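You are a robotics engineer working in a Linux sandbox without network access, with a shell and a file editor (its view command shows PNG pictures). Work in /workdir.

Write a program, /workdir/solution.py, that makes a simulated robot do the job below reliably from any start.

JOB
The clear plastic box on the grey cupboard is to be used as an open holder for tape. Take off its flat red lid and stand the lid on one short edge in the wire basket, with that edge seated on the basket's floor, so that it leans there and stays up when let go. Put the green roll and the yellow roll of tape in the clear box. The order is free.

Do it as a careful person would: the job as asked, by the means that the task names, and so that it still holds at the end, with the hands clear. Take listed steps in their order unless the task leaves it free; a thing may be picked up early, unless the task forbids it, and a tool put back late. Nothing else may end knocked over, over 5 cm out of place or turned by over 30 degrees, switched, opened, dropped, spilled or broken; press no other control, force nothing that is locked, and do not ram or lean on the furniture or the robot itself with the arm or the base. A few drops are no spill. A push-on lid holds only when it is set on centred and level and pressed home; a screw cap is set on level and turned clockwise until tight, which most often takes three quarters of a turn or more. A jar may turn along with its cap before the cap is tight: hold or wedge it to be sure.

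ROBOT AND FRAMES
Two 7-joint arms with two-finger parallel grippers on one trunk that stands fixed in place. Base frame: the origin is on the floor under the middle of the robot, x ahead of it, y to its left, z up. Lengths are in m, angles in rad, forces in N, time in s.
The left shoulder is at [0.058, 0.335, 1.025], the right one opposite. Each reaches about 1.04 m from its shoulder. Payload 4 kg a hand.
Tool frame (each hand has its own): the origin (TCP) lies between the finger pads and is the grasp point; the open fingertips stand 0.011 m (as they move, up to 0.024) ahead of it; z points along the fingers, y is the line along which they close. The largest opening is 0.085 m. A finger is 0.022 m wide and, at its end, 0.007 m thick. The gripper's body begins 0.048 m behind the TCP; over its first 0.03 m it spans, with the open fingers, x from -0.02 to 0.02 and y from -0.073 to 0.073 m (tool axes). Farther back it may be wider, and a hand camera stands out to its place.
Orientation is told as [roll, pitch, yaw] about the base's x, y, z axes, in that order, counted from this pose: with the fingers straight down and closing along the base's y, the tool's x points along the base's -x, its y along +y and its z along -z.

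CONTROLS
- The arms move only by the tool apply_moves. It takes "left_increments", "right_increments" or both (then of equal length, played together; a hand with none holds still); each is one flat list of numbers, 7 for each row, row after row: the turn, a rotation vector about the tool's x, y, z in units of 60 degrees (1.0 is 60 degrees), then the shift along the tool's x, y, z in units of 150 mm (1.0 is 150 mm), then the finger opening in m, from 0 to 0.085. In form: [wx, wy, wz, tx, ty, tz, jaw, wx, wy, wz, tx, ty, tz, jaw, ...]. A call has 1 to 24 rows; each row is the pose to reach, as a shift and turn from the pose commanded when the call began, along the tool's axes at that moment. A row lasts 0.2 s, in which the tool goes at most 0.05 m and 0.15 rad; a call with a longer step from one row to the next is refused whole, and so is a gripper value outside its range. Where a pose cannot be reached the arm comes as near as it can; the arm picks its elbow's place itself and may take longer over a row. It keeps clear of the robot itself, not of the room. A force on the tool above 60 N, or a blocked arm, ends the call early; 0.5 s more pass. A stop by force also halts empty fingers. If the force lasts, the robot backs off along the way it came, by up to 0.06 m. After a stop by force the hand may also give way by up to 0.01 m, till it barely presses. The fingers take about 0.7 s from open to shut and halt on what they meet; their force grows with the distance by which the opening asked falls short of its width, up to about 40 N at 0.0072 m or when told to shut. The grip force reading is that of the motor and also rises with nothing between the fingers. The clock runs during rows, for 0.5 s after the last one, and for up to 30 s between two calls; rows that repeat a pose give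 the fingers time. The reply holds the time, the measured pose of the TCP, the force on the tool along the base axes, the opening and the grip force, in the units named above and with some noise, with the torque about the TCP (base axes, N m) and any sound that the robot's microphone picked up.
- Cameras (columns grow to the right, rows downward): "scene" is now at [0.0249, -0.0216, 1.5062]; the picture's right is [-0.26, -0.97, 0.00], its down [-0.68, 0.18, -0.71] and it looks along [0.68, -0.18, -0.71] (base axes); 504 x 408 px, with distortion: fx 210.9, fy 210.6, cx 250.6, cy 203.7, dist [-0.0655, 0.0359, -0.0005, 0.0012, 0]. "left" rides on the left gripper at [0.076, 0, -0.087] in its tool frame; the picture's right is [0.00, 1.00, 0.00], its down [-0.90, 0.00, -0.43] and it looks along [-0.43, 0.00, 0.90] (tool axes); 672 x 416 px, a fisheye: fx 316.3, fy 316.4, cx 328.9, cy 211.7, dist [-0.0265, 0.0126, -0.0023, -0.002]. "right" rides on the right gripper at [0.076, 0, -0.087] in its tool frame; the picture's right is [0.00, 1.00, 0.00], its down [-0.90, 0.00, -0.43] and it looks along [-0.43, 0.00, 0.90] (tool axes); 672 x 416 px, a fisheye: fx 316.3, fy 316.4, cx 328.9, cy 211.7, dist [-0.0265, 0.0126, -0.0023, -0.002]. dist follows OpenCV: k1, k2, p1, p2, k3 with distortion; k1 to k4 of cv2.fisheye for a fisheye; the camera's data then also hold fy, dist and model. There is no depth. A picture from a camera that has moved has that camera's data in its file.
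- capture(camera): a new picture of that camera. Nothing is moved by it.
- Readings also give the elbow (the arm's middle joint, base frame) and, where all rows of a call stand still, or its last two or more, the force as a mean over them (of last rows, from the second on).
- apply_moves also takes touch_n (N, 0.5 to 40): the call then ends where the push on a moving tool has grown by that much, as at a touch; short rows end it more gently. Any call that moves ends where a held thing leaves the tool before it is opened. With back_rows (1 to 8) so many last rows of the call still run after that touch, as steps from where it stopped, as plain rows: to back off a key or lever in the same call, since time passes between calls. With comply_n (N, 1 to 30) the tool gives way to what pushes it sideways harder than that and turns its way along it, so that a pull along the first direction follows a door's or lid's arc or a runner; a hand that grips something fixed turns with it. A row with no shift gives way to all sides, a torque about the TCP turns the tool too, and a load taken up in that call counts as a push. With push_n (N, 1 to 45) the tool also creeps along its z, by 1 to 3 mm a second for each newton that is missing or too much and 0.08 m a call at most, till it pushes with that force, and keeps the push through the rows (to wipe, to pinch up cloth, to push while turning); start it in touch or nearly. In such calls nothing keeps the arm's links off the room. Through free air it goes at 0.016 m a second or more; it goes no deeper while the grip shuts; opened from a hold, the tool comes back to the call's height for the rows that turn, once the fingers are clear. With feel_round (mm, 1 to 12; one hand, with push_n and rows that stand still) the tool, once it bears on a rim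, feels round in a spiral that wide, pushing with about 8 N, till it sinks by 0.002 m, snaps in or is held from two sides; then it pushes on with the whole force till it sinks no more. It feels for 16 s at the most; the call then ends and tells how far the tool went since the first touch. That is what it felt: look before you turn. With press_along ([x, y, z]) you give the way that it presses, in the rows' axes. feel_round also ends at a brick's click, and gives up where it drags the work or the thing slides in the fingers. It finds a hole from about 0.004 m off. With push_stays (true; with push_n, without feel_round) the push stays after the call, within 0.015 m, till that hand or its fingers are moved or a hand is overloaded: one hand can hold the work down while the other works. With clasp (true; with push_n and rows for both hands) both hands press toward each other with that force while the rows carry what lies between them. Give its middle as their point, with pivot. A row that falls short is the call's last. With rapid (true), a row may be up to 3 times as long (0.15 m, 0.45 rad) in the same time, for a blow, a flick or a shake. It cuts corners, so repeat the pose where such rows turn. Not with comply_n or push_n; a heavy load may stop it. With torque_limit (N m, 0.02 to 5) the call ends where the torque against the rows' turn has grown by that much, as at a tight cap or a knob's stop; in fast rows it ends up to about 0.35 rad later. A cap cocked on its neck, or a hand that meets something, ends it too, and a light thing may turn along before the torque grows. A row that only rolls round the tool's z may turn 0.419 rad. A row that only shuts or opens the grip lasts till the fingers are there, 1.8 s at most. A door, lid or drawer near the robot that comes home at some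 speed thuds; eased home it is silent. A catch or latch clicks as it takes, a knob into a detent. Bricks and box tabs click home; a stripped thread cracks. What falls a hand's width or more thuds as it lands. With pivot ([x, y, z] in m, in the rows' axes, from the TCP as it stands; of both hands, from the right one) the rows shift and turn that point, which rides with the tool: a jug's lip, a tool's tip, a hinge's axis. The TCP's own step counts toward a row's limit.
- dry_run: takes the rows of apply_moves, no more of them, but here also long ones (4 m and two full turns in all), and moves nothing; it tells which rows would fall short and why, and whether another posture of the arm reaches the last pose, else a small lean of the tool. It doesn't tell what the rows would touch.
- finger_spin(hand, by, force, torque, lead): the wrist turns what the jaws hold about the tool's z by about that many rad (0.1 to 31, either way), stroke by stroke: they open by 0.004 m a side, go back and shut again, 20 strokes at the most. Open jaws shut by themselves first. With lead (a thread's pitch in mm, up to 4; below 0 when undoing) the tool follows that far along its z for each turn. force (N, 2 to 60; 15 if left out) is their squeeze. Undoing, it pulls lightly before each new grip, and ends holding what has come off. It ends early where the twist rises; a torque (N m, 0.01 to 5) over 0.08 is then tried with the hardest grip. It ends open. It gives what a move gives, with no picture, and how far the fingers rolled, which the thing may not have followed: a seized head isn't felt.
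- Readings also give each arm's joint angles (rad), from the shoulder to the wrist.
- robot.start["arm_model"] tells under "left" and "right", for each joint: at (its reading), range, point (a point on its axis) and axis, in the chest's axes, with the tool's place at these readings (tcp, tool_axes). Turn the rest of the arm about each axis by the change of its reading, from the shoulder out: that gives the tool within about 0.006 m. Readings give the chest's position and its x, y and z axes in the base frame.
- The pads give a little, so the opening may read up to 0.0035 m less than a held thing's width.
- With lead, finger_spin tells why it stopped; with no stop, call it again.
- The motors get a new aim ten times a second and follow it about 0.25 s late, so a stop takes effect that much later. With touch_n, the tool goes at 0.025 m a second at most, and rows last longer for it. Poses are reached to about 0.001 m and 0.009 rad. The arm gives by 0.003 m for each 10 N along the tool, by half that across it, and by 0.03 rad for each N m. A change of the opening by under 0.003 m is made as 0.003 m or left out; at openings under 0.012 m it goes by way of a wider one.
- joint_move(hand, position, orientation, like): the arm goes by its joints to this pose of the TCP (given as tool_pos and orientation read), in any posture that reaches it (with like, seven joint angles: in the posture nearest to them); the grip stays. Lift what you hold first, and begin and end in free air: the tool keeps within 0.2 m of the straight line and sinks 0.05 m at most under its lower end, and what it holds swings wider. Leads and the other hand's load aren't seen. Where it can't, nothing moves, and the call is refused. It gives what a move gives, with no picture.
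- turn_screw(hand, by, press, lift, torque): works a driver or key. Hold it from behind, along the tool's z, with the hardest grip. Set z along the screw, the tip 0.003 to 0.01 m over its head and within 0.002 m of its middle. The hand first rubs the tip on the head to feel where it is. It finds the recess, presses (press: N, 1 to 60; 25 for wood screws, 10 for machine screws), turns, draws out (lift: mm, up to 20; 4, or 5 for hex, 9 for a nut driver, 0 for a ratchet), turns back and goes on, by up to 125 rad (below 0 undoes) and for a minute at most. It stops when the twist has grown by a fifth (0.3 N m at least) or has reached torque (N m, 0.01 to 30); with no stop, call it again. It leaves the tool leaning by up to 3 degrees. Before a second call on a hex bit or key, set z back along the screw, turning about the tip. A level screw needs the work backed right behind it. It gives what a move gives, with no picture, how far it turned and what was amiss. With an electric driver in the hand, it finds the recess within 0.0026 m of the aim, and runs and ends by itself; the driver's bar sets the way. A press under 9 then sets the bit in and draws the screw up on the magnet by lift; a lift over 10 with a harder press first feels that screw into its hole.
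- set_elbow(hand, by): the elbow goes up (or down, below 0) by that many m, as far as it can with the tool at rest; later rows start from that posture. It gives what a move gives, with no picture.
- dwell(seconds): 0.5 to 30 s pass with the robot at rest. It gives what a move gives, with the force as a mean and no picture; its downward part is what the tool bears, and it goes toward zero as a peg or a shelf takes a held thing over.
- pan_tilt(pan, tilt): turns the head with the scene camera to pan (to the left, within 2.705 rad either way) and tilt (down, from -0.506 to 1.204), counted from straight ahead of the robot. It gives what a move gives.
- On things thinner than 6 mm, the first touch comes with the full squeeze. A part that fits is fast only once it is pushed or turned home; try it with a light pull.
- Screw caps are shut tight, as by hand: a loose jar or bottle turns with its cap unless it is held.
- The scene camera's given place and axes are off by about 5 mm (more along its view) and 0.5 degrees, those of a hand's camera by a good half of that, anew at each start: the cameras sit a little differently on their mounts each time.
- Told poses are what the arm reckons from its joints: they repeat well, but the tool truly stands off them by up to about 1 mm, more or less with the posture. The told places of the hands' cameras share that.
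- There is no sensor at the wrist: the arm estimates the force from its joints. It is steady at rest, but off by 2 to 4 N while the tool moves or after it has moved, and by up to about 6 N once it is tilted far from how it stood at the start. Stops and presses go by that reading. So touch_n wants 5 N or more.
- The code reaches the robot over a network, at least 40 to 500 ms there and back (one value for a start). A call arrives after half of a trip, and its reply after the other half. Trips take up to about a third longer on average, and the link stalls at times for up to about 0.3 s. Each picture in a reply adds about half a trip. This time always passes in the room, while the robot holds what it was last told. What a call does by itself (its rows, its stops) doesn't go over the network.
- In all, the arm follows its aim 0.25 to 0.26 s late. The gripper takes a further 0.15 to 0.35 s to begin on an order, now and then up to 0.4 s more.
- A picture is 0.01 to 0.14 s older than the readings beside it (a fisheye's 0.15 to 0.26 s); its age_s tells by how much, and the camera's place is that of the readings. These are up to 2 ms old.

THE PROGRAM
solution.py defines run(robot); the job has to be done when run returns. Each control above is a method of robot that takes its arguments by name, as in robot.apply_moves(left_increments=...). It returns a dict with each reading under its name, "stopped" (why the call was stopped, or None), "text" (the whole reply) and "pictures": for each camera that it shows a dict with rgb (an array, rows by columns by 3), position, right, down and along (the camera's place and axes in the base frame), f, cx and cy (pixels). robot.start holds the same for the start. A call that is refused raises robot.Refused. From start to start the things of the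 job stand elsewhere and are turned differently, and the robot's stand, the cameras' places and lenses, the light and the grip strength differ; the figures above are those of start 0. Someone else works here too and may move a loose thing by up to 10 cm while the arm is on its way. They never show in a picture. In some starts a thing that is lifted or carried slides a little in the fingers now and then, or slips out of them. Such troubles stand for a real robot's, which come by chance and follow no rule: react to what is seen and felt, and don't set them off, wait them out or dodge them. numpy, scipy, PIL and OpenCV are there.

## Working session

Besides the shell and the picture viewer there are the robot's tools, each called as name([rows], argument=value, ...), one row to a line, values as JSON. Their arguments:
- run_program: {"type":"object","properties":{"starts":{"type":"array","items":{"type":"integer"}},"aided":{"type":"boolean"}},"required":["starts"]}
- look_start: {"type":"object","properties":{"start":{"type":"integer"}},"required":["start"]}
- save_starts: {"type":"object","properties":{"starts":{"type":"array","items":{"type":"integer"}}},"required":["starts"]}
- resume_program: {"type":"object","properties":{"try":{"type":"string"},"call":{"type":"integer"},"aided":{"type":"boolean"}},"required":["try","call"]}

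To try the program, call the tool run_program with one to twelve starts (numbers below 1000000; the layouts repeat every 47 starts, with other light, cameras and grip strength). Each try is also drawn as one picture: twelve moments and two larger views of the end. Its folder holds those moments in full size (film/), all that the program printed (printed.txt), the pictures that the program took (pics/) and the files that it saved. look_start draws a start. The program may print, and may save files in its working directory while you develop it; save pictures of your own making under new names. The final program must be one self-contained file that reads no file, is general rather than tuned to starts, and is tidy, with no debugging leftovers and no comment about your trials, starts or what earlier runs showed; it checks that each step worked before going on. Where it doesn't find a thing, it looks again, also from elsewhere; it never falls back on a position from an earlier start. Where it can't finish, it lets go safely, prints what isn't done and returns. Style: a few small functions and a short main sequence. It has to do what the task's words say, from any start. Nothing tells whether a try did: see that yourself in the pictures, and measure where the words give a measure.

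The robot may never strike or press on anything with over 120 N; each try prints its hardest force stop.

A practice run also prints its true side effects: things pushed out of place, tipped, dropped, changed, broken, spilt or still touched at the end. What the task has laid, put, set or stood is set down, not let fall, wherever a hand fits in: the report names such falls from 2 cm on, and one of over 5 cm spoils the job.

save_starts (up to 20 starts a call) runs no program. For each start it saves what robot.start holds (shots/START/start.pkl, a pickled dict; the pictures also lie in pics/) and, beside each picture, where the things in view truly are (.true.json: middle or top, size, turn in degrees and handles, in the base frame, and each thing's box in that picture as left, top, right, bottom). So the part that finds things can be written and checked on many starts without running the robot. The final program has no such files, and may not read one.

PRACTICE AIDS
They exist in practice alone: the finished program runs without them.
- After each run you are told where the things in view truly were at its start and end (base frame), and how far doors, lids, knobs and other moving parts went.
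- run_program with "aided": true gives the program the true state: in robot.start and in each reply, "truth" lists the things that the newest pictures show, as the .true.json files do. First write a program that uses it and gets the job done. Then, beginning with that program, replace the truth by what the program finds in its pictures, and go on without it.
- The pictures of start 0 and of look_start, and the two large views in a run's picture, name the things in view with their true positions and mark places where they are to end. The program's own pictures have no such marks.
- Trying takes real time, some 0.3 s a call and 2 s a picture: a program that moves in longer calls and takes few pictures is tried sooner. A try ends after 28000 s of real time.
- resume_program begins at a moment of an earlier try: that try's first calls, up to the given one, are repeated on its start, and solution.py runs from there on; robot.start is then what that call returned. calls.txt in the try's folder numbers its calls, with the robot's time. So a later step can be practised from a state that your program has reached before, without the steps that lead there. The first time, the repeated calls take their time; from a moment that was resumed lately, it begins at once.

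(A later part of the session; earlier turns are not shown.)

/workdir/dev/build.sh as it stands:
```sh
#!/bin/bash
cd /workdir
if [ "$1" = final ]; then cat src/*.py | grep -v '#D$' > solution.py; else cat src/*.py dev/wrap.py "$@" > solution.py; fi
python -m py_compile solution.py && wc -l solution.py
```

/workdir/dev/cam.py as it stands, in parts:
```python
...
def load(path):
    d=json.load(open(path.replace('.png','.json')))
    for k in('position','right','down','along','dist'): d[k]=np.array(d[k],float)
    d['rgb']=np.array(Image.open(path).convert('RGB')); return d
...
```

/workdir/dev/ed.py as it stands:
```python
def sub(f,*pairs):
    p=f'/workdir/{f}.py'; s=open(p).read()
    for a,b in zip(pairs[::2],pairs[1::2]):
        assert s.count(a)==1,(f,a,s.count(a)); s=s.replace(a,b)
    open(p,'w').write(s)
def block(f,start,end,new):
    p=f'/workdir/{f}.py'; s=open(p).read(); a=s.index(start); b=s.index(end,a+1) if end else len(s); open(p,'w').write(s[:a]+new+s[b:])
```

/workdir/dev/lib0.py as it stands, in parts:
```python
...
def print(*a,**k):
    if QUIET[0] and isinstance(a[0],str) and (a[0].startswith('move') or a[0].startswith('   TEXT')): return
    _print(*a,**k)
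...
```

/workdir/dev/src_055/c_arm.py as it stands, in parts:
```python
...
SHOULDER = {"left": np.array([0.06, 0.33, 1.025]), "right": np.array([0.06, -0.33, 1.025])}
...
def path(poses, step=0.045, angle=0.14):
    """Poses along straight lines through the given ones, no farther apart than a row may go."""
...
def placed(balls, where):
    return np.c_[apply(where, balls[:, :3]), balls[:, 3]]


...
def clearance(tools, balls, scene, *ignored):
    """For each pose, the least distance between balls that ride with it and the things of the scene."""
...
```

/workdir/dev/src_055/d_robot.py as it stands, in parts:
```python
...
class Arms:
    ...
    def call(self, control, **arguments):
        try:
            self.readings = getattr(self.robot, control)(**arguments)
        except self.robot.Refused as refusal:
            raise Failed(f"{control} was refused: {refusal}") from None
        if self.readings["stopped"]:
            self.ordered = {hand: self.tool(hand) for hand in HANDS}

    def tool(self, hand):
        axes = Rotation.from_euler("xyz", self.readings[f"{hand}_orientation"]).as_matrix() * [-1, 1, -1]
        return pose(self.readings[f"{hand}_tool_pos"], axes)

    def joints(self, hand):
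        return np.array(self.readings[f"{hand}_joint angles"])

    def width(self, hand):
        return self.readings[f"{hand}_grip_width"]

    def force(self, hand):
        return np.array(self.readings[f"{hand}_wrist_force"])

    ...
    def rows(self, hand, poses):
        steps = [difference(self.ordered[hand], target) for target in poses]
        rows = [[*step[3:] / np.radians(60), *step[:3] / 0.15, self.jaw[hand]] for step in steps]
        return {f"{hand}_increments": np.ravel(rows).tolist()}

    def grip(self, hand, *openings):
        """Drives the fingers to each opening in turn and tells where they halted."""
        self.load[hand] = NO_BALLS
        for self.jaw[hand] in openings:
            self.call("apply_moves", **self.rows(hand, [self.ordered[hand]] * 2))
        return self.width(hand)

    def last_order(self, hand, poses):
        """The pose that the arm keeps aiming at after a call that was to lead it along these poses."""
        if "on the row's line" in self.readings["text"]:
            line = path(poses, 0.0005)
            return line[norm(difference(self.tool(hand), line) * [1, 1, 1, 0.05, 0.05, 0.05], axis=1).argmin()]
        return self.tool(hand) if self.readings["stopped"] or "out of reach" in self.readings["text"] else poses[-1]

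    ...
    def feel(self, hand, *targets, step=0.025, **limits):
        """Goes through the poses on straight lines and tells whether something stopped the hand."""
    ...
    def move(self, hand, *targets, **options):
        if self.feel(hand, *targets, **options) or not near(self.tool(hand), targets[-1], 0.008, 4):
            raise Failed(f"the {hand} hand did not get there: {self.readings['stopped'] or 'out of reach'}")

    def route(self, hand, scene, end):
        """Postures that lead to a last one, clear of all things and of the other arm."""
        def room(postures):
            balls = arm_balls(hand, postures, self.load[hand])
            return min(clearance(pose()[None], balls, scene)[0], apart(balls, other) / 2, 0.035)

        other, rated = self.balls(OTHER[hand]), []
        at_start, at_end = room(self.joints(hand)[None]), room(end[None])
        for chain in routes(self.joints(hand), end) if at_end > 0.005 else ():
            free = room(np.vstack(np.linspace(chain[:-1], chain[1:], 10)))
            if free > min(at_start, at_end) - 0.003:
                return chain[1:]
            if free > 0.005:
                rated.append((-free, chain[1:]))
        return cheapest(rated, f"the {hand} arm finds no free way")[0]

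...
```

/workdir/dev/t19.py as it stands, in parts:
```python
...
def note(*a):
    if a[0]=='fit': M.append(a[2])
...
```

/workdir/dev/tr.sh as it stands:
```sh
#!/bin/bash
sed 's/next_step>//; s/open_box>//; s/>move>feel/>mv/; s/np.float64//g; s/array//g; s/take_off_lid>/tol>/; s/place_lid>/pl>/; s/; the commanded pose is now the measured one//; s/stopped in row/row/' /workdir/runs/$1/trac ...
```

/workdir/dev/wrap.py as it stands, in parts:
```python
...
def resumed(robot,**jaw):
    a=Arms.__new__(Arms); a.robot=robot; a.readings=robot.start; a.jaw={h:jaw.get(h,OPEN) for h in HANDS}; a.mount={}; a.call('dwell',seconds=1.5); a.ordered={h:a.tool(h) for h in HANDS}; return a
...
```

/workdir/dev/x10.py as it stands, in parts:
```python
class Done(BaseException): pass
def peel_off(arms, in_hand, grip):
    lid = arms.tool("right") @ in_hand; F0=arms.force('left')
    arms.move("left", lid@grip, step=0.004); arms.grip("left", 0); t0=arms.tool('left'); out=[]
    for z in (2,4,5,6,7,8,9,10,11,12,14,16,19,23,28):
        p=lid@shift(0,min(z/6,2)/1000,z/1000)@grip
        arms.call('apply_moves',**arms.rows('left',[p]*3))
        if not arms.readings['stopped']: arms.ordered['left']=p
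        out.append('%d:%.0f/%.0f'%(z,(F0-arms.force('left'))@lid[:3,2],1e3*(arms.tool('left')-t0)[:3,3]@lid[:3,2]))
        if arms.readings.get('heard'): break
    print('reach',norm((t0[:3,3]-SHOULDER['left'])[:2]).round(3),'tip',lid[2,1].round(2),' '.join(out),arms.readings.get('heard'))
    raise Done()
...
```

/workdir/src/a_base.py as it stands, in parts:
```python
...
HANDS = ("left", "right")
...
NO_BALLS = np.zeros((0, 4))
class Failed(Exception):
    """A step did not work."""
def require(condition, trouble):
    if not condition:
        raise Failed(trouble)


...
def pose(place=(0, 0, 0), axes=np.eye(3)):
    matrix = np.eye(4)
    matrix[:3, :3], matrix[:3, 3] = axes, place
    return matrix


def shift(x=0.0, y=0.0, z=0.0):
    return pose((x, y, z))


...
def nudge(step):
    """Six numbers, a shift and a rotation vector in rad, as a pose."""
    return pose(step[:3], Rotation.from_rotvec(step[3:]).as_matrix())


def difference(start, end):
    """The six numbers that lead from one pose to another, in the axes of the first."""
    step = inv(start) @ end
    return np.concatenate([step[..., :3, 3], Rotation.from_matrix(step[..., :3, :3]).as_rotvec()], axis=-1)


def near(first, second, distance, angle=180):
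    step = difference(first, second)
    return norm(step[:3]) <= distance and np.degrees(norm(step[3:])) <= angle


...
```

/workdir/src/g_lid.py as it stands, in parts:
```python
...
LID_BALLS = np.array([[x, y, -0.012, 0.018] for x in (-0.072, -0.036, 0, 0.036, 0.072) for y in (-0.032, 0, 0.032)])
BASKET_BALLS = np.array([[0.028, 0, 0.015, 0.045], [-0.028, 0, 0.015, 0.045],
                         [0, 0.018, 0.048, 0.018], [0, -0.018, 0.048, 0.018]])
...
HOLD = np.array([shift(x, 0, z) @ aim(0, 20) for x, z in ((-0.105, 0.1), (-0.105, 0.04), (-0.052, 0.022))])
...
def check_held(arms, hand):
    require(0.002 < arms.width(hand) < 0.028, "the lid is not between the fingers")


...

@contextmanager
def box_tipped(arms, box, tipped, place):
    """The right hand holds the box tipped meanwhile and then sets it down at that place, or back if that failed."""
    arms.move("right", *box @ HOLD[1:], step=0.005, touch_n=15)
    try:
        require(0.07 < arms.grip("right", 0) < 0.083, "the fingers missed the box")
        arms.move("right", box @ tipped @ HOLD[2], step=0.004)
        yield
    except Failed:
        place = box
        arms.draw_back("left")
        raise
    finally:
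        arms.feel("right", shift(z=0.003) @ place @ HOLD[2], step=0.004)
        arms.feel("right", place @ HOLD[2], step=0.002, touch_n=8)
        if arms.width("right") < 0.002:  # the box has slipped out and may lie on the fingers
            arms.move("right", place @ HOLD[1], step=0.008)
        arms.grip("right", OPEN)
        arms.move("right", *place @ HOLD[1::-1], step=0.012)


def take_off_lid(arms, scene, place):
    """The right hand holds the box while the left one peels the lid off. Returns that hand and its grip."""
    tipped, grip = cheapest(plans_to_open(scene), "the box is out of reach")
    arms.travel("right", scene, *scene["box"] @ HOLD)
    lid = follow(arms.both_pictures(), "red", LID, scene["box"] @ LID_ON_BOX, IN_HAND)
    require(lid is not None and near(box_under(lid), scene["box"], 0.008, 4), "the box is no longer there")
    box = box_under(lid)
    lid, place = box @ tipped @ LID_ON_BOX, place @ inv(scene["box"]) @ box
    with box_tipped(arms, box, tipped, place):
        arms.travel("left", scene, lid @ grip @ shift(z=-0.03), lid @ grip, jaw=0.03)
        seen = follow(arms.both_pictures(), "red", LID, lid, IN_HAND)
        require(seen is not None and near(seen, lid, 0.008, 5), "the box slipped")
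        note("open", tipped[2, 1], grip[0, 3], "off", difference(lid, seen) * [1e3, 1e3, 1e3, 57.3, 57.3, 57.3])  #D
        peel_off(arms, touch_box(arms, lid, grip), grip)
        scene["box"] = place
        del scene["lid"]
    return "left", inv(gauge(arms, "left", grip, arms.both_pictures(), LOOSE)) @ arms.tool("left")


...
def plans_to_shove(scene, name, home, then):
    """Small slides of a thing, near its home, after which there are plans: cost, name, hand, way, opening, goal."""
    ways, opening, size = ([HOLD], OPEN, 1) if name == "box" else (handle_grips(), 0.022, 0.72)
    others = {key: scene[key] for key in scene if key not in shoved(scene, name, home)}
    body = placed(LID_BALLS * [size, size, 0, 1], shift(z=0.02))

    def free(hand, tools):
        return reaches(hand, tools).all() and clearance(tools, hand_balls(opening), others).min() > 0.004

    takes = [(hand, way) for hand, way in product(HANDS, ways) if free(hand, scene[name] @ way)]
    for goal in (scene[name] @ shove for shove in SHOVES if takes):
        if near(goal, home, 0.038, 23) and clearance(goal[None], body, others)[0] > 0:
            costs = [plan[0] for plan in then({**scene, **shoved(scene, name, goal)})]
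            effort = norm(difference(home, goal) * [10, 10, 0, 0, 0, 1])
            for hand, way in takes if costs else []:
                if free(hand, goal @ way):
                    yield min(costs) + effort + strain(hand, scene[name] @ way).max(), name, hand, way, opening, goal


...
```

run_program(starts=[88,135,182,229,84,131,82,129], aided=true)

```text
start 88: the program ran to its end; ended at 154 s after 85 calls; force stops 0; side effects: store box/cap is still touched; picture: runs/059_start88/film.png
truly, at the start (base frame, m): store box middle [0.857, -0.042, 0.83], turned 44.0 degrees; lid middle [0.857, -0.042, 0.859], turned 44.0 degrees; wire basket middle [0.953, 0.077, 0.83], turned 150.0 degrees; insulating tape middle [0.77, 0.108, 0.809], turned -138.0 degrees; insulating tape middle [0.699, -0.117, 0.809], turned -39.0 degrees
truly, at the end (base frame, m): store box middle [0.835, -0.061, 0.83], turned 45.0 degrees; lid middle [0.872, -0.064, 0.882], turned 38.0 degrees; wire basket middle [0.953, 0.077, 0.83], turned 150.0 degrees; insulating tape middle [0.77, 0.108, 0.809], turned -138.0 degrees; insulating tape middle [0.614, -0.13, 0.809], turned -39.0 degrees; buffed ring middle [0.848, 0.128, 0.801], turned 154.0 degrees; cleaner timer dial middle [1.014, 0.242, 0.862], turned to 0.0 degrees (shut 0.0, open 150.0); ultrasonic cleaner cord middle [1.163, 0.036, 0.836]; ultrasonic cleaner plug middle [1.181, -0.016, 0.98], turned -136.0 degrees; cleaner lid middle [1.106, 0.204, 0.926], turned to -0.0 degrees (shut 0.0, open 105.0); ultrasonic cleaner middle [1.1, 0.21, 0.861], turned -136.0 degrees
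truly, parts that move: cleaner lid turns from 0 (shut) to 105 (open) degrees: -0 at the start, -0 to -0 on the way, -0 at the end; cleaner timer dial turns from 0 (shut) to 150 (open) degrees: 0 at the start, 0 to 0 on the way, 0 at the end; cleaner start key slides from 0 (shut) to 2 (open) mm: -0 at the start, -0 to -0 on the way, -0 at the end; right low cupboard door turns from 0 (shut) to 108 (open) degrees: 0 at the start, 0 to 0 on the way, 0 at the end
Trouble: the right hand did not get there: stopped in row 18 (right hand): the force on the tool changed by as much as was asked; the commanded pose now lies on the row's line, as far along as the tool got
reach 0.827 tip 0.21 2:-1/0 4:4/2 5:5/2 6:6/3 7:7/4 8:8/5 9:8/6 10:9/7 11:9/7 12:10/8 14:11/9 16:12/10 19:13/11 23:-2/19 pop

start 135: the program ran to its end; ended at 165 s after 84 calls; force stops 0; side effects: store box/cap is still touched; picture: runs/059_start135/film.png
truly, at the start (base frame, m): store box middle [0.857, -0.042, 0.83], turned 44.0 degrees; lid middle [0.857, -0.042, 0.859], turned 44.0 degrees; wire basket middle [0.953, 0.077, 0.83], turned 150.0 degrees; insulating tape middle [0.77, 0.108, 0.809], turned -138.0 degrees; insulating tape middle [0.699, -0.117, 0.809], turned -39.0 degrees
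truly, at the end (base frame, m): store box middle [0.861, -0.052, 0.83], turned 38.0 degrees; lid middle [0.867, -0.058, 0.873], turned 40.0 degrees; wire basket middle [0.953, 0.077, 0.83], turned 150.0 degrees; insulating tape middle [0.77, 0.108, 0.809], turned -138.0 degrees; insulating tape middle [0.554, -0.086, 0.809], turned -106.0 degrees; cleaner timer dial middle [1.014, 0.242, 0.862], turned to 0.0 degrees (shut 0.0, open 150.0); ultrasonic cleaner cord middle [1.163, 0.036, 0.836]; ultrasonic cleaner middle [1.1, 0.21, 0.861], turned -136.0 degrees; cleaner lid middle [1.106, 0.204, 0.926], turned to -0.0 degrees (shut 0.0, open 105.0); ultrasonic cleaner plug middle [1.181, -0.016, 0.98], turned -136.0 degrees
truly, parts that move: cleaner lid turns from 0 (shut) to 105 (open) degrees: -0 at the start, -0 to -0 on the way, -0 at the end; cleaner timer dial turns from 0 (shut) to 150 (open) degrees: 0 at the start, 0 to 0 on the way, 0 at the end; cleaner start key slides from 0 (shut) to 2 (open) mm: -0 at the start, -0 to -0 on the way, -0 at the end; right low cupboard door turns from 0 (shut) to 108 (open) degrees: 0 at the start, 0 to 0 on the way, 0 at the end; top drawer slides from 0 (shut) to 315 (open) mm: 0 at the start, 0 to 0 on the way, 0 at the end
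reach 0.823 tip 0.21 2:2/1 4:5/3 5:5/4 6:6/5 7:8/6 8:8/6 9:8/7 10:9/7 11:1/12 pop

start 182: the program ran to its end; ended at 158 s after 88 calls; force stops 0; side effects: store box/cap is still touched; picture: runs/059_start182/film.png
truly, at the start (base frame, m): store box middle [0.857, -0.042, 0.83], turned 44.0 degrees; lid middle [0.857, -0.042, 0.859], turned 44.0 degrees; wire basket middle [0.953, 0.077, 0.83], turned 150.0 degrees; insulating tape middle [0.77, 0.108, 0.809], turned -138.0 degrees; insulating tape middle [0.699, -0.117, 0.809], turned -39.0 degrees
truly, at the end (base frame, m): store box middle [0.835, -0.061, 0.83], turned 45.0 degrees; lid middle [0.872, -0.066, 0.881], turned 40.0 degrees; wire basket middle [0.953, 0.077, 0.83], turned 150.0 degrees; insulating tape middle [0.77, 0.108, 0.809], turned -138.0 degrees; insulating tape middle [0.552, -0.143, 0.809], turned -107.0 degrees; cleaner timer dial middle [1.014, 0.242, 0.862], turned to 0.0 degrees (shut 0.0, open 150.0); ultrasonic cleaner cord middle [1.163, 0.036, 0.836]; ultrasonic cleaner plug middle [1.181, -0.016, 0.98], turned -136.0 degrees; cleaner lid middle [1.106, 0.204, 0.926], turned to -0.0 degrees (shut 0.0, open 105.0); ultrasonic cleaner middle [1.1, 0.21, 0.861], turned -136.0 degrees
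truly, parts that move: cleaner lid turns from 0 (shut) to 105 (open) degrees: -0 at the start, -0 to -0 on the way, -0 at the end; cleaner timer dial turns from 0 (shut) to 150 (open) degrees: 0 at the start, 0 to 0 on the way, 0 at the end; cleaner start key slides from 0 (shut) to 2 (open) mm: -0 at the start, -0 to -0 on the way, -0 at the end; right low cupboard door turns from 0 (shut) to 108 (open) degrees: 0 at the start, 0 to 0 on the way, 0 at the end; top drawer slides from 0 (shut) to 315 (open) mm: 0 at the start, 0 to 0 on the way, 0 at the end
reach 0.831 tip 0.21 2:-1/-0 4:2/0 5:3/1 6:5/2 7:6/3 8:7/4 9:7/4 10:8/5 11:8/6 12:9/7 14:10/8 16:5/12 pop

start 229: the program ran to its end; ended at 163 s after 83 calls; force stops 0; side effects: store box/cap is still touched; picture: runs/059_start229/film.png
truly, at the start (base frame, m): store box middle [0.857, -0.042, 0.83], turned 44.0 degrees; lid middle [0.857, -0.042, 0.859], turned 44.0 degrees; wire basket middle [0.953, 0.077, 0.83], turned 150.0 degrees; insulating tape middle [0.77, 0.108, 0.809], turned -138.0 degrees; insulating tape middle [0.699, -0.117, 0.809], turned -39.0 degrees
truly, at the end (base frame, m): store box middle [0.862, -0.054, 0.83], turned 39.0 degrees; lid middle [0.866, -0.058, 0.873], turned 40.0 degrees; wire basket middle [0.953, 0.077, 0.83], turned 150.0 degrees; insulating tape middle [0.77, 0.108, 0.809], turned -138.0 degrees; insulating tape middle [0.555, -0.086, 0.809], turned -101.0 degrees; cleaner timer dial middle [1.014, 0.242, 0.862], turned to 0.0 degrees (shut 0.0, open 150.0); ultrasonic cleaner cord middle [1.163, 0.036, 0.836]; ultrasonic cleaner middle [1.1, 0.21, 0.861], turned -136.0 degrees; cleaner lid middle [1.106, 0.204, 0.926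], turned to -0.0 degrees (shut 0.0, open 105.0); ultrasonic cleaner plug middle [1.181, -0.016, 0.98], turned -136.0 degrees
truly, parts that move: cleaner lid turns from 0 (shut) to 105 (open) degrees: -0 at the start, -0 to -0 on the way, -0 at the end; cleaner timer dial turns from 0 (shut) to 150 (open) degrees: 0 at the start, 0 to 0 on the way, 0 at the end; cleaner start key slides from 0 (shut) to 2 (open) mm: -0 at the start, -0 to -0 on the way, -0 at the end; right low cupboard door turns from 0 (shut) to 108 (open) degrees: 0 at the start, 0 to 0 on the way, 0 at the end; top drawer slides from 0 (shut) to 315 (open) mm: 0 at the start, 0 to 0 on the way, 0 at the end
reach 0.821 tip 0.21 2:3/2 4:5/3 5:6/4 6:7/5 7:7/6 8:8/7 9:9/7 10:1/12 pop

start 84: the program ran to its end; ended at 166 s after 88 calls; force stops 0; side effects: store box/cap is still touched; picture: runs/059_start84/film.png
truly, at the start (base frame, m): store box middle [0.808, -0.11, 0.83], turned 41.0 degrees; lid middle [0.808, -0.11, 0.859], turned 41.0 degrees; wire basket middle [0.899, 0.013, 0.83], turned -139.0 degrees; insulating tape middle [0.724, 0.054, 0.809], turned -128.0 degrees; insulating tape middle [0.669, -0.277, 0.809], turned -84.0 degrees
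truly, at the end (base frame, m): store box middle [0.811, -0.127, 0.83], turned 27.0 degrees; lid middle [0.819, -0.138, 0.875], turned 30.0 degrees; wire basket middle [0.899, 0.013, 0.83], turned -139.0 degrees; insulating tape middle [0.724, 0.054, 0.809], turned -128.0 degrees; insulating tape middle [0.559, -0.145, 0.809], turned -128.0 degrees; buffed ring middle [0.808, 0.059, 0.801], turned 151.0 degrees; cleaner timer dial middle [0.979, 0.165, 0.862], turned to 0.0 degrees (shut 0.0, open 150.0); ultrasonic cleaner cord middle [1.118, -0.049, 0.836]; ultrasonic cleaner plug middle [1.133, -0.102, 0.98], turned -139.0 degrees; ultrasonic cleaner middle [1.064, 0.128, 0.861], turned -139.0 degrees; cleaner lid middle [1.07, 0.122, 0.926], turned to -0.0 degrees (shut 0.0, open 105.0)
truly, parts that move: cleaner lid turns from 0 (shut) to 105 (open) degrees: -0 at the start, -0 to -0 on the way, -0 at the end; cleaner timer dial turns from 0 (shut) to 150 (open) degrees: 0 at the start, 0 to 0 on the way, 0 at the end; cleaner start key slides from 0 (shut) to 2 (open) mm: -0 at the start, -0 to -0 on the way, -0 at the end; top drawer slides from 0 (shut) to 315 (open) mm: 0 at the start, 0 to 0 on the way, 0 at the end; right low cupboard door turns from 0 (shut) to 108 (open) degrees: 0 at the start, 0 to 0 on the way, 0 at the end
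reach 0.819 tip 0.21 2:-2/0 4:1/1 5:2/1 6:5/2 7:5/3 8:6/4 9:6/5 10:7/6 11:8/7 12:8/7 14:-5/12 pop

start 131: the program ran to its end; ended at 181 s after 87 calls; force stops 0; side effects: store box/cap is still touched; picture: runs/059_start131/film.png
truly, at the start (base frame, m): store box middle [0.808, -0.11, 0.83], turned 41.0 degrees; lid middle [0.808, -0.11, 0.859], turned 41.0 degrees; wire basket middle [0.899, 0.013, 0.83], turned -139.0 degrees; insulating tape middle [0.724, 0.054, 0.809], turned -128.0 degrees; insulating tape middle [0.669, -0.277, 0.809], turned -84.0 degrees
truly, at the end (base frame, m): store box middle [0.81, -0.114, 0.83], turned 40.0 degrees; lid middle [0.822, -0.127, 0.875], turned 39.0 degrees; wire basket middle [0.899, 0.013, 0.83], turned -139.0 degrees; insulating tape middle [0.724, 0.054, 0.809], turned -128.0 degrees; insulating tape middle [0.543, -0.151, 0.809], turned -134.0 degrees; buffed ring middle [0.808, 0.059, 0.801], turned 151.0 degrees; cleaner timer dial middle [0.979, 0.165, 0.862], turned to 0.0 degrees (shut 0.0, open 150.0); ultrasonic cleaner cord middle [1.118, -0.049, 0.836]; ultrasonic cleaner middle [1.064, 0.128, 0.861], turned -139.0 degrees; ultrasonic cleaner plug middle [1.133, -0.102, 0.98], turned -139.0 degrees; cleaner lid middle [1.07, 0.122, 0.926], turned to -0.0 degrees (shut 0.0, open 105.0)
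truly, parts that move: cleaner timer dial turns from 0 (shut) to 150 (open) degrees: 0 at the start, 0 to 0 on the way, 0 at the end; cleaner lid turns from 0 (shut) to 105 (open) degrees: -0 at the start, -0 to -0 on the way, -0 at the end; cleaner start key slides from 0 (shut) to 2 (open) mm: -0 at the start, -0 to -0 on the way, -0 at the end; top drawer slides from 0 (shut) to 315 (open) mm: 0 at the start, 0 to 0 on the way, 0 at the end; right low cupboard door turns from 0 (shut) to 108 (open) degrees: 0 at the start, 0 to 0 on the way, 0 at the end
Trouble: the right hand did not get there: stopped in row 9 (right hand): the held thing left the tool; the commanded pose is now the measured one
reach 0.817 tip 0.21 2:-2/0 4:3/1 5:4/2 6:5/3 7:6/4 8:7/5 9:8/5 10:8/6 11:9/7 12:10/7 14:-2/23 pop

start 82: the program ran to its end; ended at 99 s after 52 calls; force stops 0; side effects: store box/cap is still touched; picture: runs/059_start82/film.png
truly, at the start (base frame, m): store box middle [0.827, -0.026, 0.83], turned 45.0 degrees; lid middle [0.827, -0.026, 0.859], turned 45.0 degrees; wire basket middle [0.971, 0.086, 0.83], turned -54.0 degrees; insulating tape middle [0.696, 0.064, 0.809], turned -120.0 degrees; insulating tape middle [0.585, -0.176, 0.809], turned -22.0 degrees
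truly, at the end (base frame, m): store box middle [0.831, -0.065, 0.83], turned 21.0 degrees; lid middle [0.835, -0.068, 0.872], turned 21.0 degrees; wire basket middle [0.971, 0.086, 0.83], turned -54.0 degrees; insulating tape middle [0.696, 0.064, 0.809], turned -120.0 degrees; insulating tape middle [0.585, -0.176, 0.809], turned -22.0 degrees; cleaner timer dial middle [0.979, 0.26, 0.862], turned to 0.0 degrees (shut 0.0, open 150.0); ultrasonic cleaner cord middle [1.131, 0.057, 0.836]; ultrasonic cleaner plug middle [1.15, 0.005, 0.98], turned -135.0 degrees; ultrasonic cleaner middle [1.066, 0.23, 0.861], turned -135.0 degrees; cleaner lid middle [1.072, 0.224, 0.926], turned to -0.0 degrees (shut 0.0, open 105.0)
truly, parts that move: cleaner timer dial turns from 0 (shut) to 150 (open) degrees: 0 at the start, 0 to 0 on the way, 0 at the end; cleaner lid turns from 0 (shut) to 105 (open) degrees: -0 at the start, -0 to -0 on the way, -0 at the end; cleaner start key slides from 0 (shut) to 2 (open) mm: -0 at the start, -0 to -0 on the way, -0 at the end; right low cupboard door turns from 0 (shut) to 108 (open) degrees: 0 at the start, 0 to 0 on the way, 0 at the end
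reach 0.797 tip 0.21 2:-2/0 4:0/1 5:2/1 6:4/2 7:5/3 8:6/4 9:6/5 10:6/5 11:7/6 12:4/9 pop

start 129: the program ran to its end; ended at 100 s after 52 calls; force stops 0; side effects: store box/cap is still touched; picture: runs/059_start129/film.png
truly, at the start (base frame, m): store box middle [0.827, -0.026, 0.83], turned 45.0 degrees; lid middle [0.827, -0.026, 0.859], turned 45.0 degrees; wire basket middle [0.971, 0.085, 0.83], turned -54.0 degrees; insulating tape middle [0.696, 0.063, 0.809], turned -120.0 degrees; insulating tape middle [0.585, -0.176, 0.809], turned -22.0 degrees
truly, at the end (base frame, m): store box middle [0.827, -0.031, 0.83], turned 42.0 degrees; lid middle [0.836, -0.041, 0.875], turned 40.0 degrees; wire basket middle [0.971, 0.085, 0.83], turned -54.0 degrees; insulating tape middle [0.696, 0.063, 0.809], turned -120.0 degrees; insulating tape middle [0.585, -0.176, 0.809], turned -22.0 degrees; cleaner timer dial middle [0.979, 0.26, 0.862], turned to 0.0 degrees (shut 0.0, open 150.0); ultrasonic cleaner cord middle [1.131, 0.056, 0.836]; ultrasonic cleaner middle [1.066, 0.23, 0.861], turned -135.0 degrees; cleaner lid middle [1.072, 0.224, 0.926], turned to -0.0 degrees (shut 0.0, open 105.0); ultrasonic cleaner plug middle [1.15, 0.005, 0.98], turned -135.0 degrees
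truly, parts that move: cleaner lid turns from 0 (shut) to 105 (open) degrees: -0 at the start, -0 to -0 on the way, -0 at the end; cleaner timer dial turns from 0 (shut) to 150 (open) degrees: 0 at the start, 0 to 0 on the way, 0 at the end; cleaner start key slides from 0 (shut) to 2 (open) mm: -0 at the start, -0 to -0 on the way, -0 at the end; right low cupboard door turns from 0 (shut) to 108 (open) degrees: 0 at the start, 0 to 0 on the way, 0 at the end
reach 0.788 tip 0.21 2:3/1 4:5/3 5:6/4 6:7/4 7:8/6 8:8/6 9:9/6 10:9/7 11:10/8 12:10/8 14:-0/14 pop
```

```bash
cd /workdir && cat > dev/x9.py <<'E'
def _run(robot):
    a=resumed(robot,left=0,right=0); a.furniture={}; a.load=dict.fromkeys(HANDS,NO_BALLS)
    t0=a.tool('left'); r0=a.tool('right')
    def up(t0,dzs):
        for dz in dzs:
            p=shift(z=dz/1000)@t0
            a.call('apply_moves',**a.rows('left',[p]*4))
            if not a.readings['stopped']: a.ordered['left']=p
            print(' ',dz,((a.tool('left')[:3,3]-t0[:3,3])*1e3).round(1),a.force('left'),a.force('right'),a.readings['stopped'],a.readings.get('heard'))
            if a.readings.get('heard'): return True
    d=SHOULDER['left']-t0[:3,3]; d[2]=0; d/=norm(d)
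    for s in (0.04,0.07,0.1,0.13,0.16):
        m=shift(*d*s)@shift(z=0.025)
        ls=path([a.ordered['left'],m@t0],0.005); rs=[a.ordered['right']@nudge(difference(a.ordered['right'],m@r0)*(i+1)/len(ls)) for i in range(len(ls))]
        a.call('apply_moves',**a.rows('left',ls),**a.rows('right',rs)); a.ordered={'left':m@t0,'right':m@r0}
        e=a.readings['left_elbow']; a.call('set_elbow',hand='left',by=0.99-e[2])
        print('reach',norm((a.tool('left')[:3,3]-SHOULDER['left'])[:2]).round(3),a.joints('left').round(2),a.readings['stopped'],e,a.readings['left_elbow'])
        if up(m@t0,(0,6,10,15,22)): break
        a.feel('left',m@t0,step=0.004)
E
dev/build.sh dev/x9.py
```

```text
1577 solution.py
```

resume_program(try="056_start39", call=101, aided=true)

```text
start 39: the program ran to its end; ended at 235 s after 15 calls; force stops 0; side effects: store box was pushed out of place; store box is still touched; store box/cap is still touched; picture: runs/060_start39/film.png
truly, at the start (base frame, m): store box middle [0.598, -0.575, 0.83], turned 4.0 degrees; lid middle [0.598, -0.575, 0.859], turned 4.0 degrees; wire basket middle [0.73, -0.716, 0.83], turned 12.0 degrees; insulating tape middle [0.612, -0.417, 0.809], turned -11.0 degrees; insulating tape middle [0.349, -0.678, 0.809], turned 2.0 degrees
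truly, at the end (base frame, m): store box middle [0.567, -0.507, 0.862], turned 25.0 degrees; lid middle [0.569, -0.513, 0.91], turned 25.0 degrees; wire basket middle [0.73, -0.716, 0.83], turned 12.0 degrees; insulating tape middle [0.612, -0.417, 0.809], turned -11.0 degrees; insulating tape middle [0.34, -0.454, 0.809], turned -33.0 degrees; cleaner timer dial middle [0.901, -0.459, 0.862], turned to 0.0 degrees (shut 0.0, open 150.0); ultrasonic cleaner cord middle [0.882, -0.712, 0.836]; ultrasonic cleaner middle [0.947, -0.539, 0.861], turned -176.0 degrees; ultrasonic cleaner plug middle [0.863, -0.764, 0.98], turned -176.0 degrees; cleaner lid middle [0.947, -0.547, 0.926], turned to -0.0 degrees (shut 0.0, open 105.0)
truly, parts that move: cleaner timer dial turns from 0 (shut) to 150 (open) degrees: 0 at the start, 0 to 0 on the way, 0 at the end; cleaner lid turns from 0 (shut) to 105 (open) degrees: -0 at the start, -0 to -0 on the way, -0 at the end
reach 0.944 [ 0.6   1.66 -1.52  0.98 -0.26 -0.45  0.24] None [0.2849, 0.003, 1.1651] [0.4119, 0.1019, 0.994]
  0 [-0.3  0.1  0. ] [ 0.  -0.5 -2.8] [-2.4  2.2  0.1] None None
  6 [-0.2  0.3  2.6] [-0.1 -0.5 -8.2] [-2.9  3.2  2.4] None None
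  10 [-0.4  0.5  2.7] [-0.4 -0.8 -8.1] [-3.9  3.4  3. ] None None
  15 [-0.5  0.9  2.7] [ 0.1 -0.4 -8.3] [-4.8  4.4  3.4] None None
  22 [-0.6  0.8  2.9] [ 1.1 -1.7 -7.8] [-5.   3.4  4.9] None None
reach 0.914 [ 0.54  1.68 -1.55  1.14 -0.21 -0.55  0.23] None [0.426, 0.1269, 0.984] [0.4258, 0.1262, 0.9842]
  0 [-0.7 -0.2 -0.1] [-0.8 -2.4 -3.6] [-0.8  0.5  0.7] None None
  6 [-0.2 -0.1  2.9] [-0.6 -0.1 -9.3] [-2.4 -0.2  5.4] None None
  10 [-0.4  0.2  4.5] [  0.5  -0.9 -11.9] [-3.1 -0.7  7.6] None None
  15 [-1.  -0.5 17.9] [-2.  -0.7  0. ] [ 0.1  1.  -2.7] None pop
```

```bash
cd /workdir && python - <<'E'
exec(open('dev/ed.py').read())
sub('src/d_robot','''    def route(self, hand, scene, end):''','''    def move_both(self, step):
        """Shifts both hands together."""
        ways = {hand: path([pose(), step], 0.008) @ self.ordered[hand] for hand in HANDS}
        self.call("apply_moves", **self.rows("left", ways["left"]), **self.rows("right", ways["right"]))
        self.ordered = {hand: self.last_order(hand, ways[hand]) for hand in HANDS}
        require(not self.readings["stopped"], "the hands were stopped")

    def route(self, hand, scene, end):''')
block('src/g_lid','def peel_off(','@contextmanager','''def gain_strength(arms, scene):
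    """Helps the stretched left arm to pull: its elbow goes aside, and if that will not do the box comes nearer."""
    to, raised = (SHOULDER["left"] - arms.tool("left")[:3, 3])[:2], arms.readings["left_elbow"][2] - 1.0
    arms.call("set_elbow", hand="left", by=-max(raised, 0.01))
    nearer = max(norm(to) - 0.87, 0 if raised > 0.04 else 0.05)
    note("EV", "strength%.0f" % (1e3 * nearer))  #D
    if nearer > 0:
        up, across = shift(z=0.025), shift(*nearer * to / norm(to))
        way = path([up, across @ up], 0.02) @ arms.tool("right") @ inv(HOLD[2])
        require(clearance(way, FOOT_BALLS, scene, "lid", "box").min() > 0, "the box cannot be brought nearer")
        arms.move_both(up)
        arms.move_both(across)


def peel_off(arms, scene, in_hand, grip):
    """The left hand pinches the lid's edge and pulls it up until it bears no load.

    A fingertip that reaches too deep catches on the box's flange; then it puts the lid back and takes it less deep.
    """
    depth, pull, popped, unloaded, pinched = 0, 0.028, False, arms.force("left"), arms.tool("left")
    for _ in range(7):
        lid = arms.tool("right") @ in_hand
        low, out, high = (lid @ shift(0, y - depth, z) @ grip for y, z in ((0, 0), (0.002, 0.012), (0.002, pull)))
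        if arms.jaw["left"]:
            arms.move("left", low, step=0.004)
            arms.grip("left", 0)
            check_held(arms, "left")
            pinched = arms.tool("left")
        arms.feel("left", out, high, step=0.003)
        popped, risen = popped or "pop" in arms.readings.get("heard", ""), near(arms.tool("left"), high, 0.008)
        note("PEEL", depth, pull, popped, (arms.force("left") - unloaded) @ lid[:3, 2], arms.width("left"))  #D
        if arms.width("left") < 0.012:
            depth += 0.0012
        elif risen and (unloaded - arms.force("left")) @ lid[:3, 2] < 6:
            return arms.move("left", shift(z=0.025) @ high, step=0.005)
        else:
            arms.feel("left", low, step=0.003)
            if not risen and not popped:
                gain_strength(arms, scene)
                pinched = arms.tool("left")
                continue
            if not near(arms.tool("left"), pinched, 0.01):
                continue
            depth, pull = (depth - 0.0012, pull) if popped else (depth - 0.0007, pull + 0.008)
        arms.grip("left", 0.03)
    raise Failed("the lid does not come off")


''')
sub('src/g_lid','''        arms.feel("right", shift(z=0.003) @ place @ HOLD[2], step=0.004)
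''','''        height = max(0.003, (arms.tool("right") - box @ tipped @ HOLD[2])[2, 3])
        arms.feel("right", shift(z=height) @ place @ HOLD[2], step=0.004)
''','peel_off(arms, touch_box','peel_off(arms, scene, touch_box',
'''BASKET_BALLS =''','''FOOT_BALLS = placed(LID_BALLS, shift(z=0.032))  # the box's lower part
BASKET_BALLS =''',
'''    body = placed(LID_BALLS * [size, size, 0, 1], shift(z=0.02))
''','''    body = FOOT_BALLS * [size, size, 1, 1]
''')
E
dev/build.sh
```

```text
1585 solution.py
```

run_program(starts=[39,86], aided=true)

```text
start 39: the program ran to its end; ended at 616 s after 310 calls; force stops 0; side effects: none; picture: runs/061_start39/film.png
truly, at the start (base frame, m): store box middle [0.598, -0.575, 0.83], turned 4.0 degrees; lid middle [0.598, -0.575, 0.859], turned 4.0 degrees; wire basket middle [0.73, -0.716, 0.83], turned 12.0 degrees; insulating tape middle [0.612, -0.417, 0.809], turned -11.0 degrees; insulating tape middle [0.349, -0.678, 0.809], turned 2.0 degrees
truly, at the end (base frame, m): store box middle [0.6, -0.556, 0.83], turned 25.0 degrees; lid middle [0.76, -0.723, 0.901], turned -84.0 degrees; wire basket middle [0.731, -0.719, 0.83], turned 11.0 degrees; insulating tape middle [0.635, -0.538, 0.813], turned 14.0 degrees; insulating tape middle [0.565, -0.572, 0.813], turned -99.0 degrees; buffed ring middle [0.701, -0.44, 0.801], turned 114.0 degrees; buffed ring middle [0.735, -0.449, 0.801], turned 14.0 degrees; buffed ring middle [0.768, -0.434, 0.801], turned -86.0 degrees; cleaner timer dial middle [0.901, -0.459, 0.862], turned to 0.0 degrees (shut 0.0, open 150.0); cleaner lid middle [0.947, -0.547, 0.926], turned to -0.0 degrees (shut 0.0, open 105.0); ultrasonic cleaner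 middle [0.947, -0.539, 0.861], turned -176.0 degrees; cleaner start key middle [0.973, -0.464, 0.856], slid to -0.0 (shut 0.0, open 0.002)
truly, parts that move: cleaner timer dial turns from 0 (shut) to 150 (open) degrees: 0 at the start, 0 to 0 on the way, 0 at the end; cleaner lid turns from 0 (shut) to 105 (open) degrees: -0 at the start, -0 to -0 on the way, -0 at the end; cleaner start key slides from 0 (shut) to 2 (open) mm: -0 at the start, -0 to -0 on the way, -0 at the end; right low cupboard door turns from 0 (shut) to 108 (open) degrees: 0 at the start, 0 to 0 on the way, 0 at the end
The job is done.

start 86: the program ran to its end; ended at 649 s after 275 calls; force stops 0; side effects: none; picture: runs/061_start86/film.png
truly, at the start (base frame, m): store box middle [0.598, -0.575, 0.83], turned 4.0 degrees; lid middle [0.598, -0.575, 0.859], turned 4.0 degrees; wire basket middle [0.73, -0.716, 0.83], turned 12.0 degrees; insulating tape middle [0.612, -0.417, 0.809], turned -11.0 degrees; insulating tape middle [0.349, -0.678, 0.809], turned 2.0 degrees
truly, at the end (base frame, m): store box middle [0.598, -0.556, 0.83], turned 25.0 degrees; lid middle [0.76, -0.719, 0.901], turned -81.0 degrees; wire basket middle [0.73, -0.716, 0.83], turned 12.0 degrees; insulating tape middle [0.632, -0.538, 0.813], turned 14.0 degrees; insulating tape middle [0.565, -0.573, 0.813], turned -48.0 degrees; buffed ring middle [0.701, -0.44, 0.801], turned 114.0 degrees; buffed ring middle [0.735, -0.449, 0.801], turned 14.0 degrees; buffed ring middle [0.768, -0.434, 0.801], turned -86.0 degrees; cleaner timer dial middle [0.901, -0.459, 0.862], turned to 0.0 degrees (shut 0.0, open 150.0); cleaner lid middle [0.947, -0.548, 0.926], turned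 to -0.0 degrees (shut 0.0, open 105.0); ultrasonic cleaner middle [0.947, -0.539, 0.861], turned -176.0 degrees
truly, parts that move: cleaner timer dial turns from 0 (shut) to 150 (open) degrees: 0 at the start, 0 to 0 on the way, 0 at the end; cleaner lid turns from 0 (shut) to 105 (open) degrees: -0 at the start, -0 to -0 on the way, -0 at the end; cleaner start key slides from 0 (shut) to 2 (open) mm: -0 at the start, -0 to -0 on the way, -0 at the end; right low cupboard door turns from 0 (shut) to 108 (open) degrees: 0 at the start, 0 to 0 on the way, 0 at the end
Trouble: the right hand did not get there: out of reach
Trouble: there is no free viewpoint
The job is done.
```

```bash
cd /workdir && python dev/sum.py 061; Q=1 dev/tr.sh 061_start86 190 | grep -v "# fit" | grep -v "^ *=" | grep -B7 -A1 "TROUBLE"; echo; Q=1 dev/tr.sh 061_start39 190 | grep -E "gain_str|REFUSED|UNLIKE|STOP|VIEW"
```

```text
061_start39 shove box right y/r b0 touch6.6 STOP@102:open_box>take_off_lid>peel_off:the arm was blocked; the com PEEL(0,F,-2N,0.017) strength114 PEEL(0,T,-0N,0.017) g1/1 elbow309 g1/0 g1/1 g0/0 g0/0 s[39,-14,21,-121,8,-10] o[39,-14,21,-121,8,-10] g/r b1 y/r elbow159 b4 putback elbow253 y/r elbow103 b4
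061_start86 shove box right y/r b0 touch6.6 STOP@101:open_box>take_off_lid>peel_off:the arm was blocked; the com PEEL(0,F,1N,0.017) strength118 PEEL(0,T,1N,0.017) g2/2 elbow321 g1/3 g3/5 g1/1 g1/1 s[38,-13,18,-121,8,-10] o[38,-14,18,-121,8,-10] g/r b2 y/r elbow136 b5 !!the right hand did not get there: out of reach !!there is no free viewpoint
243 tNone store_roll>move_roll>sight_box>picture right PIC31
# EV b5
244 t587.7 store_roll>move_roll>lower_roll>feel right p[0.581,-0.5685,0.8444] F[0.6,0.7,0.6] w0.018 g41.3 q[-3.1,-1.2,-1.7,1.4,-1.3,1.6,0.1] X{'stops so far': 1}
245 t589.5 store_roll>move_roll>grip right p[0.581,-0.5686,0.8446] F[0.5,0.3,1.6] w0.022 g0.2 q[-3.1,-1.2,-1.7,1.4,-1.3,1.6,0.1] X{'stops so far': 1}
246 t591.3 store_roll>move_roll>grip right p[0.581,-0.5685,0.8446] F[0.4,0.3,1.2] w0.0308 g0.1 q[-3.1,-1.2,-1.7,1.4,-1.3,1.6,0.1] X{'stops so far': 1}
247 t594.1 store_roll>move_roll>mv right p[0.5815,-0.5673,0.9249] F[-0.4,1.3,-0.3] w0.0308 g0.1 q[-3.1,-1.1,-1.6,1.3,-1.3,1.7,0.0] X{'stops so far': 1}
248 t595.3 store_roll>move_roll>rest>rise>mv right p[0.5815,-0.5673,0.9244] F[-0.6,1.0,-0.3] w0.0308 g0.0 q[-3.1,-1.1,-1.6,1.3,-1.3,1.7,0.0] X{'right hand out of reach, approached as far as 
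# TROUBLE the right hand did not get there: out of reach 
249 t596.8 free_hands>let_go>grip left p[0.351,0.1991,1.1626] F[-0.2,-0.8,-1.0] w0.0848 g0.0 q[0.4,-0.2,-0.0,1.7,-0.0,1.4,0.0] X{'stops so far': 1}
--
254 t605.6 survey>look_at>travel>rise>mv right p[0.5794,-0.564,0.9765] F[0.1,-0.4,0.8] w0.0848 g0.0 q[-3.1,-1.1,-1.5,1.2,-1.3,1.8,0.0] X{'right hand out of reach, approached as far as the ar
# VIEW [15. 75.  0.] -0.26 0.06
255 t606.9 survey>look_at>travel>rise>mv right p[0.5805,-0.5626,0.9885] F[0.3,0.4,1.1] w0.0848 g0.0 q[-3.1,-1.1,-1.5,1.2,-1.2,1.8,-0.0] X{'right hand out of reach, approached as far as the a
# VIEW [30.   65.    0.05] -0.12 0.06
256 t608.3 survey>look_at>travel>rise>mv right p[0.58,-0.5604,1.008] F[0.3,1.7,-0.8] w0.0848 g0.1 q[-3.1,-1.0,-1.6,1.1,-1.1,1.8,-0.1] X{'right hand out of reach, approached as far as the arm
# VIEW [-90.  65.   0.] -0.36 0.06
257 t609.6 survey>look_at>travel>rise>mv right p[0.5813,-0.5586,1.017] F[-0.4,0.2,-0.7] w0.0848 g0.0 q[-3.1,-1.0,-1.6,1.1,-1.1,1.7,-0.1] X{'right hand out of reach, approached as far as the 
# TROUBLE there is no free viewpoint 
258 t611.0 free_hands>let_go>grip left p[0.351,0.1991,1.1626] F[-0.3,1.0,0.0] w0.0848 g0.1 q[0.4,-0.2,-0.0,1.7,-0.0,1.4,0.0] X{'stops so far': 1}

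# VIEW [30. 65.  0.] -0.12 0.06
# VIEW [20.   65.    0.05] -0.08 0.06
# VIEW [-40.  75.   0.] -0.36 0.06
# VIEW [ 0. 65.  0.] 0.0 0.06
# VIEW [-30.  65.   0.] -0.12 0.06
# VIEW [ 0. 65.  0.] 0.0 0.06
# VIEW [-30.  65.   0.] -0.12 0.06
# VIEW [ 0. 65.  0.] 0.0 0.06
98 t201.1 tol>touch_box>feel left p[0.5547,-0.5279,0.8788] F[-1.5,0.1,-0.5] w0.0304 g0.5 q[0.9,1.4,-0.2,0.7,0.3,-0.3,-1.6] STOP row 13 (left hand): the force on the tool changed by as much a
102 t209.3 tol>peel_off>feel left p[0.5513,-0.523,0.8816] F[-2.0,-1.2,-3.2] w0.0168 g41.0 q[0.9,1.4,-0.3,0.7,0.3,-0.3,-1.6] STOP row 11 (left hand): the arm was blocked X{'stops so far': 1, 
104 t214.9 tol>peel_off>gain_strength left p[0.5523,-0.5218,0.8804] F[-3.6,-2.3,-0.5] w0.0168 g40.4 q[0.7,1.6,-1.3,0.7,-0.2,-0.3,0.0] X{'stops so far': 1}
105 t216.3 tol>peel_off>gain_strength>move_both left p[0.5529,-0.5221,0.905] F[-4.0,-2.9,-2.5] w0.0168 g40.7 q[0.7,1.6,-1.3,0.7,-0.3,-0.3,0.0] X{'stops so far': 1}
106 t219.9 tol>peel_off>gain_strength>move_both left p[0.4955,-0.423,0.9049] F[-4.0,-4.1,-1.0] w0.0168 g41.1 q[0.5,1.6,-1.4,1.4,-0.1,-0.7,-0.1] X{'stops so far': 1}
# VIEW [-25.   25.    0.2] 2.18 0.06
# VIEW [-30.  65.   0.] -0.12 0.06
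# VIEW [ 0. 65.  0.] 0.0 0.06
# VIEW [-30.  65.   0.] -0.12 0.06
# VIEW [ 0. 65.  0.] 0.0 0.06
# VIEW [-30.  65.   0.] -0.12 0.06
# VIEW [ 0. 65.  0.] 0.0 0.06
# VIEW [-30.  65.   0.] -0.12 0.06
# VIEW [ 0. 65.  0.] 0.0 0.06
```

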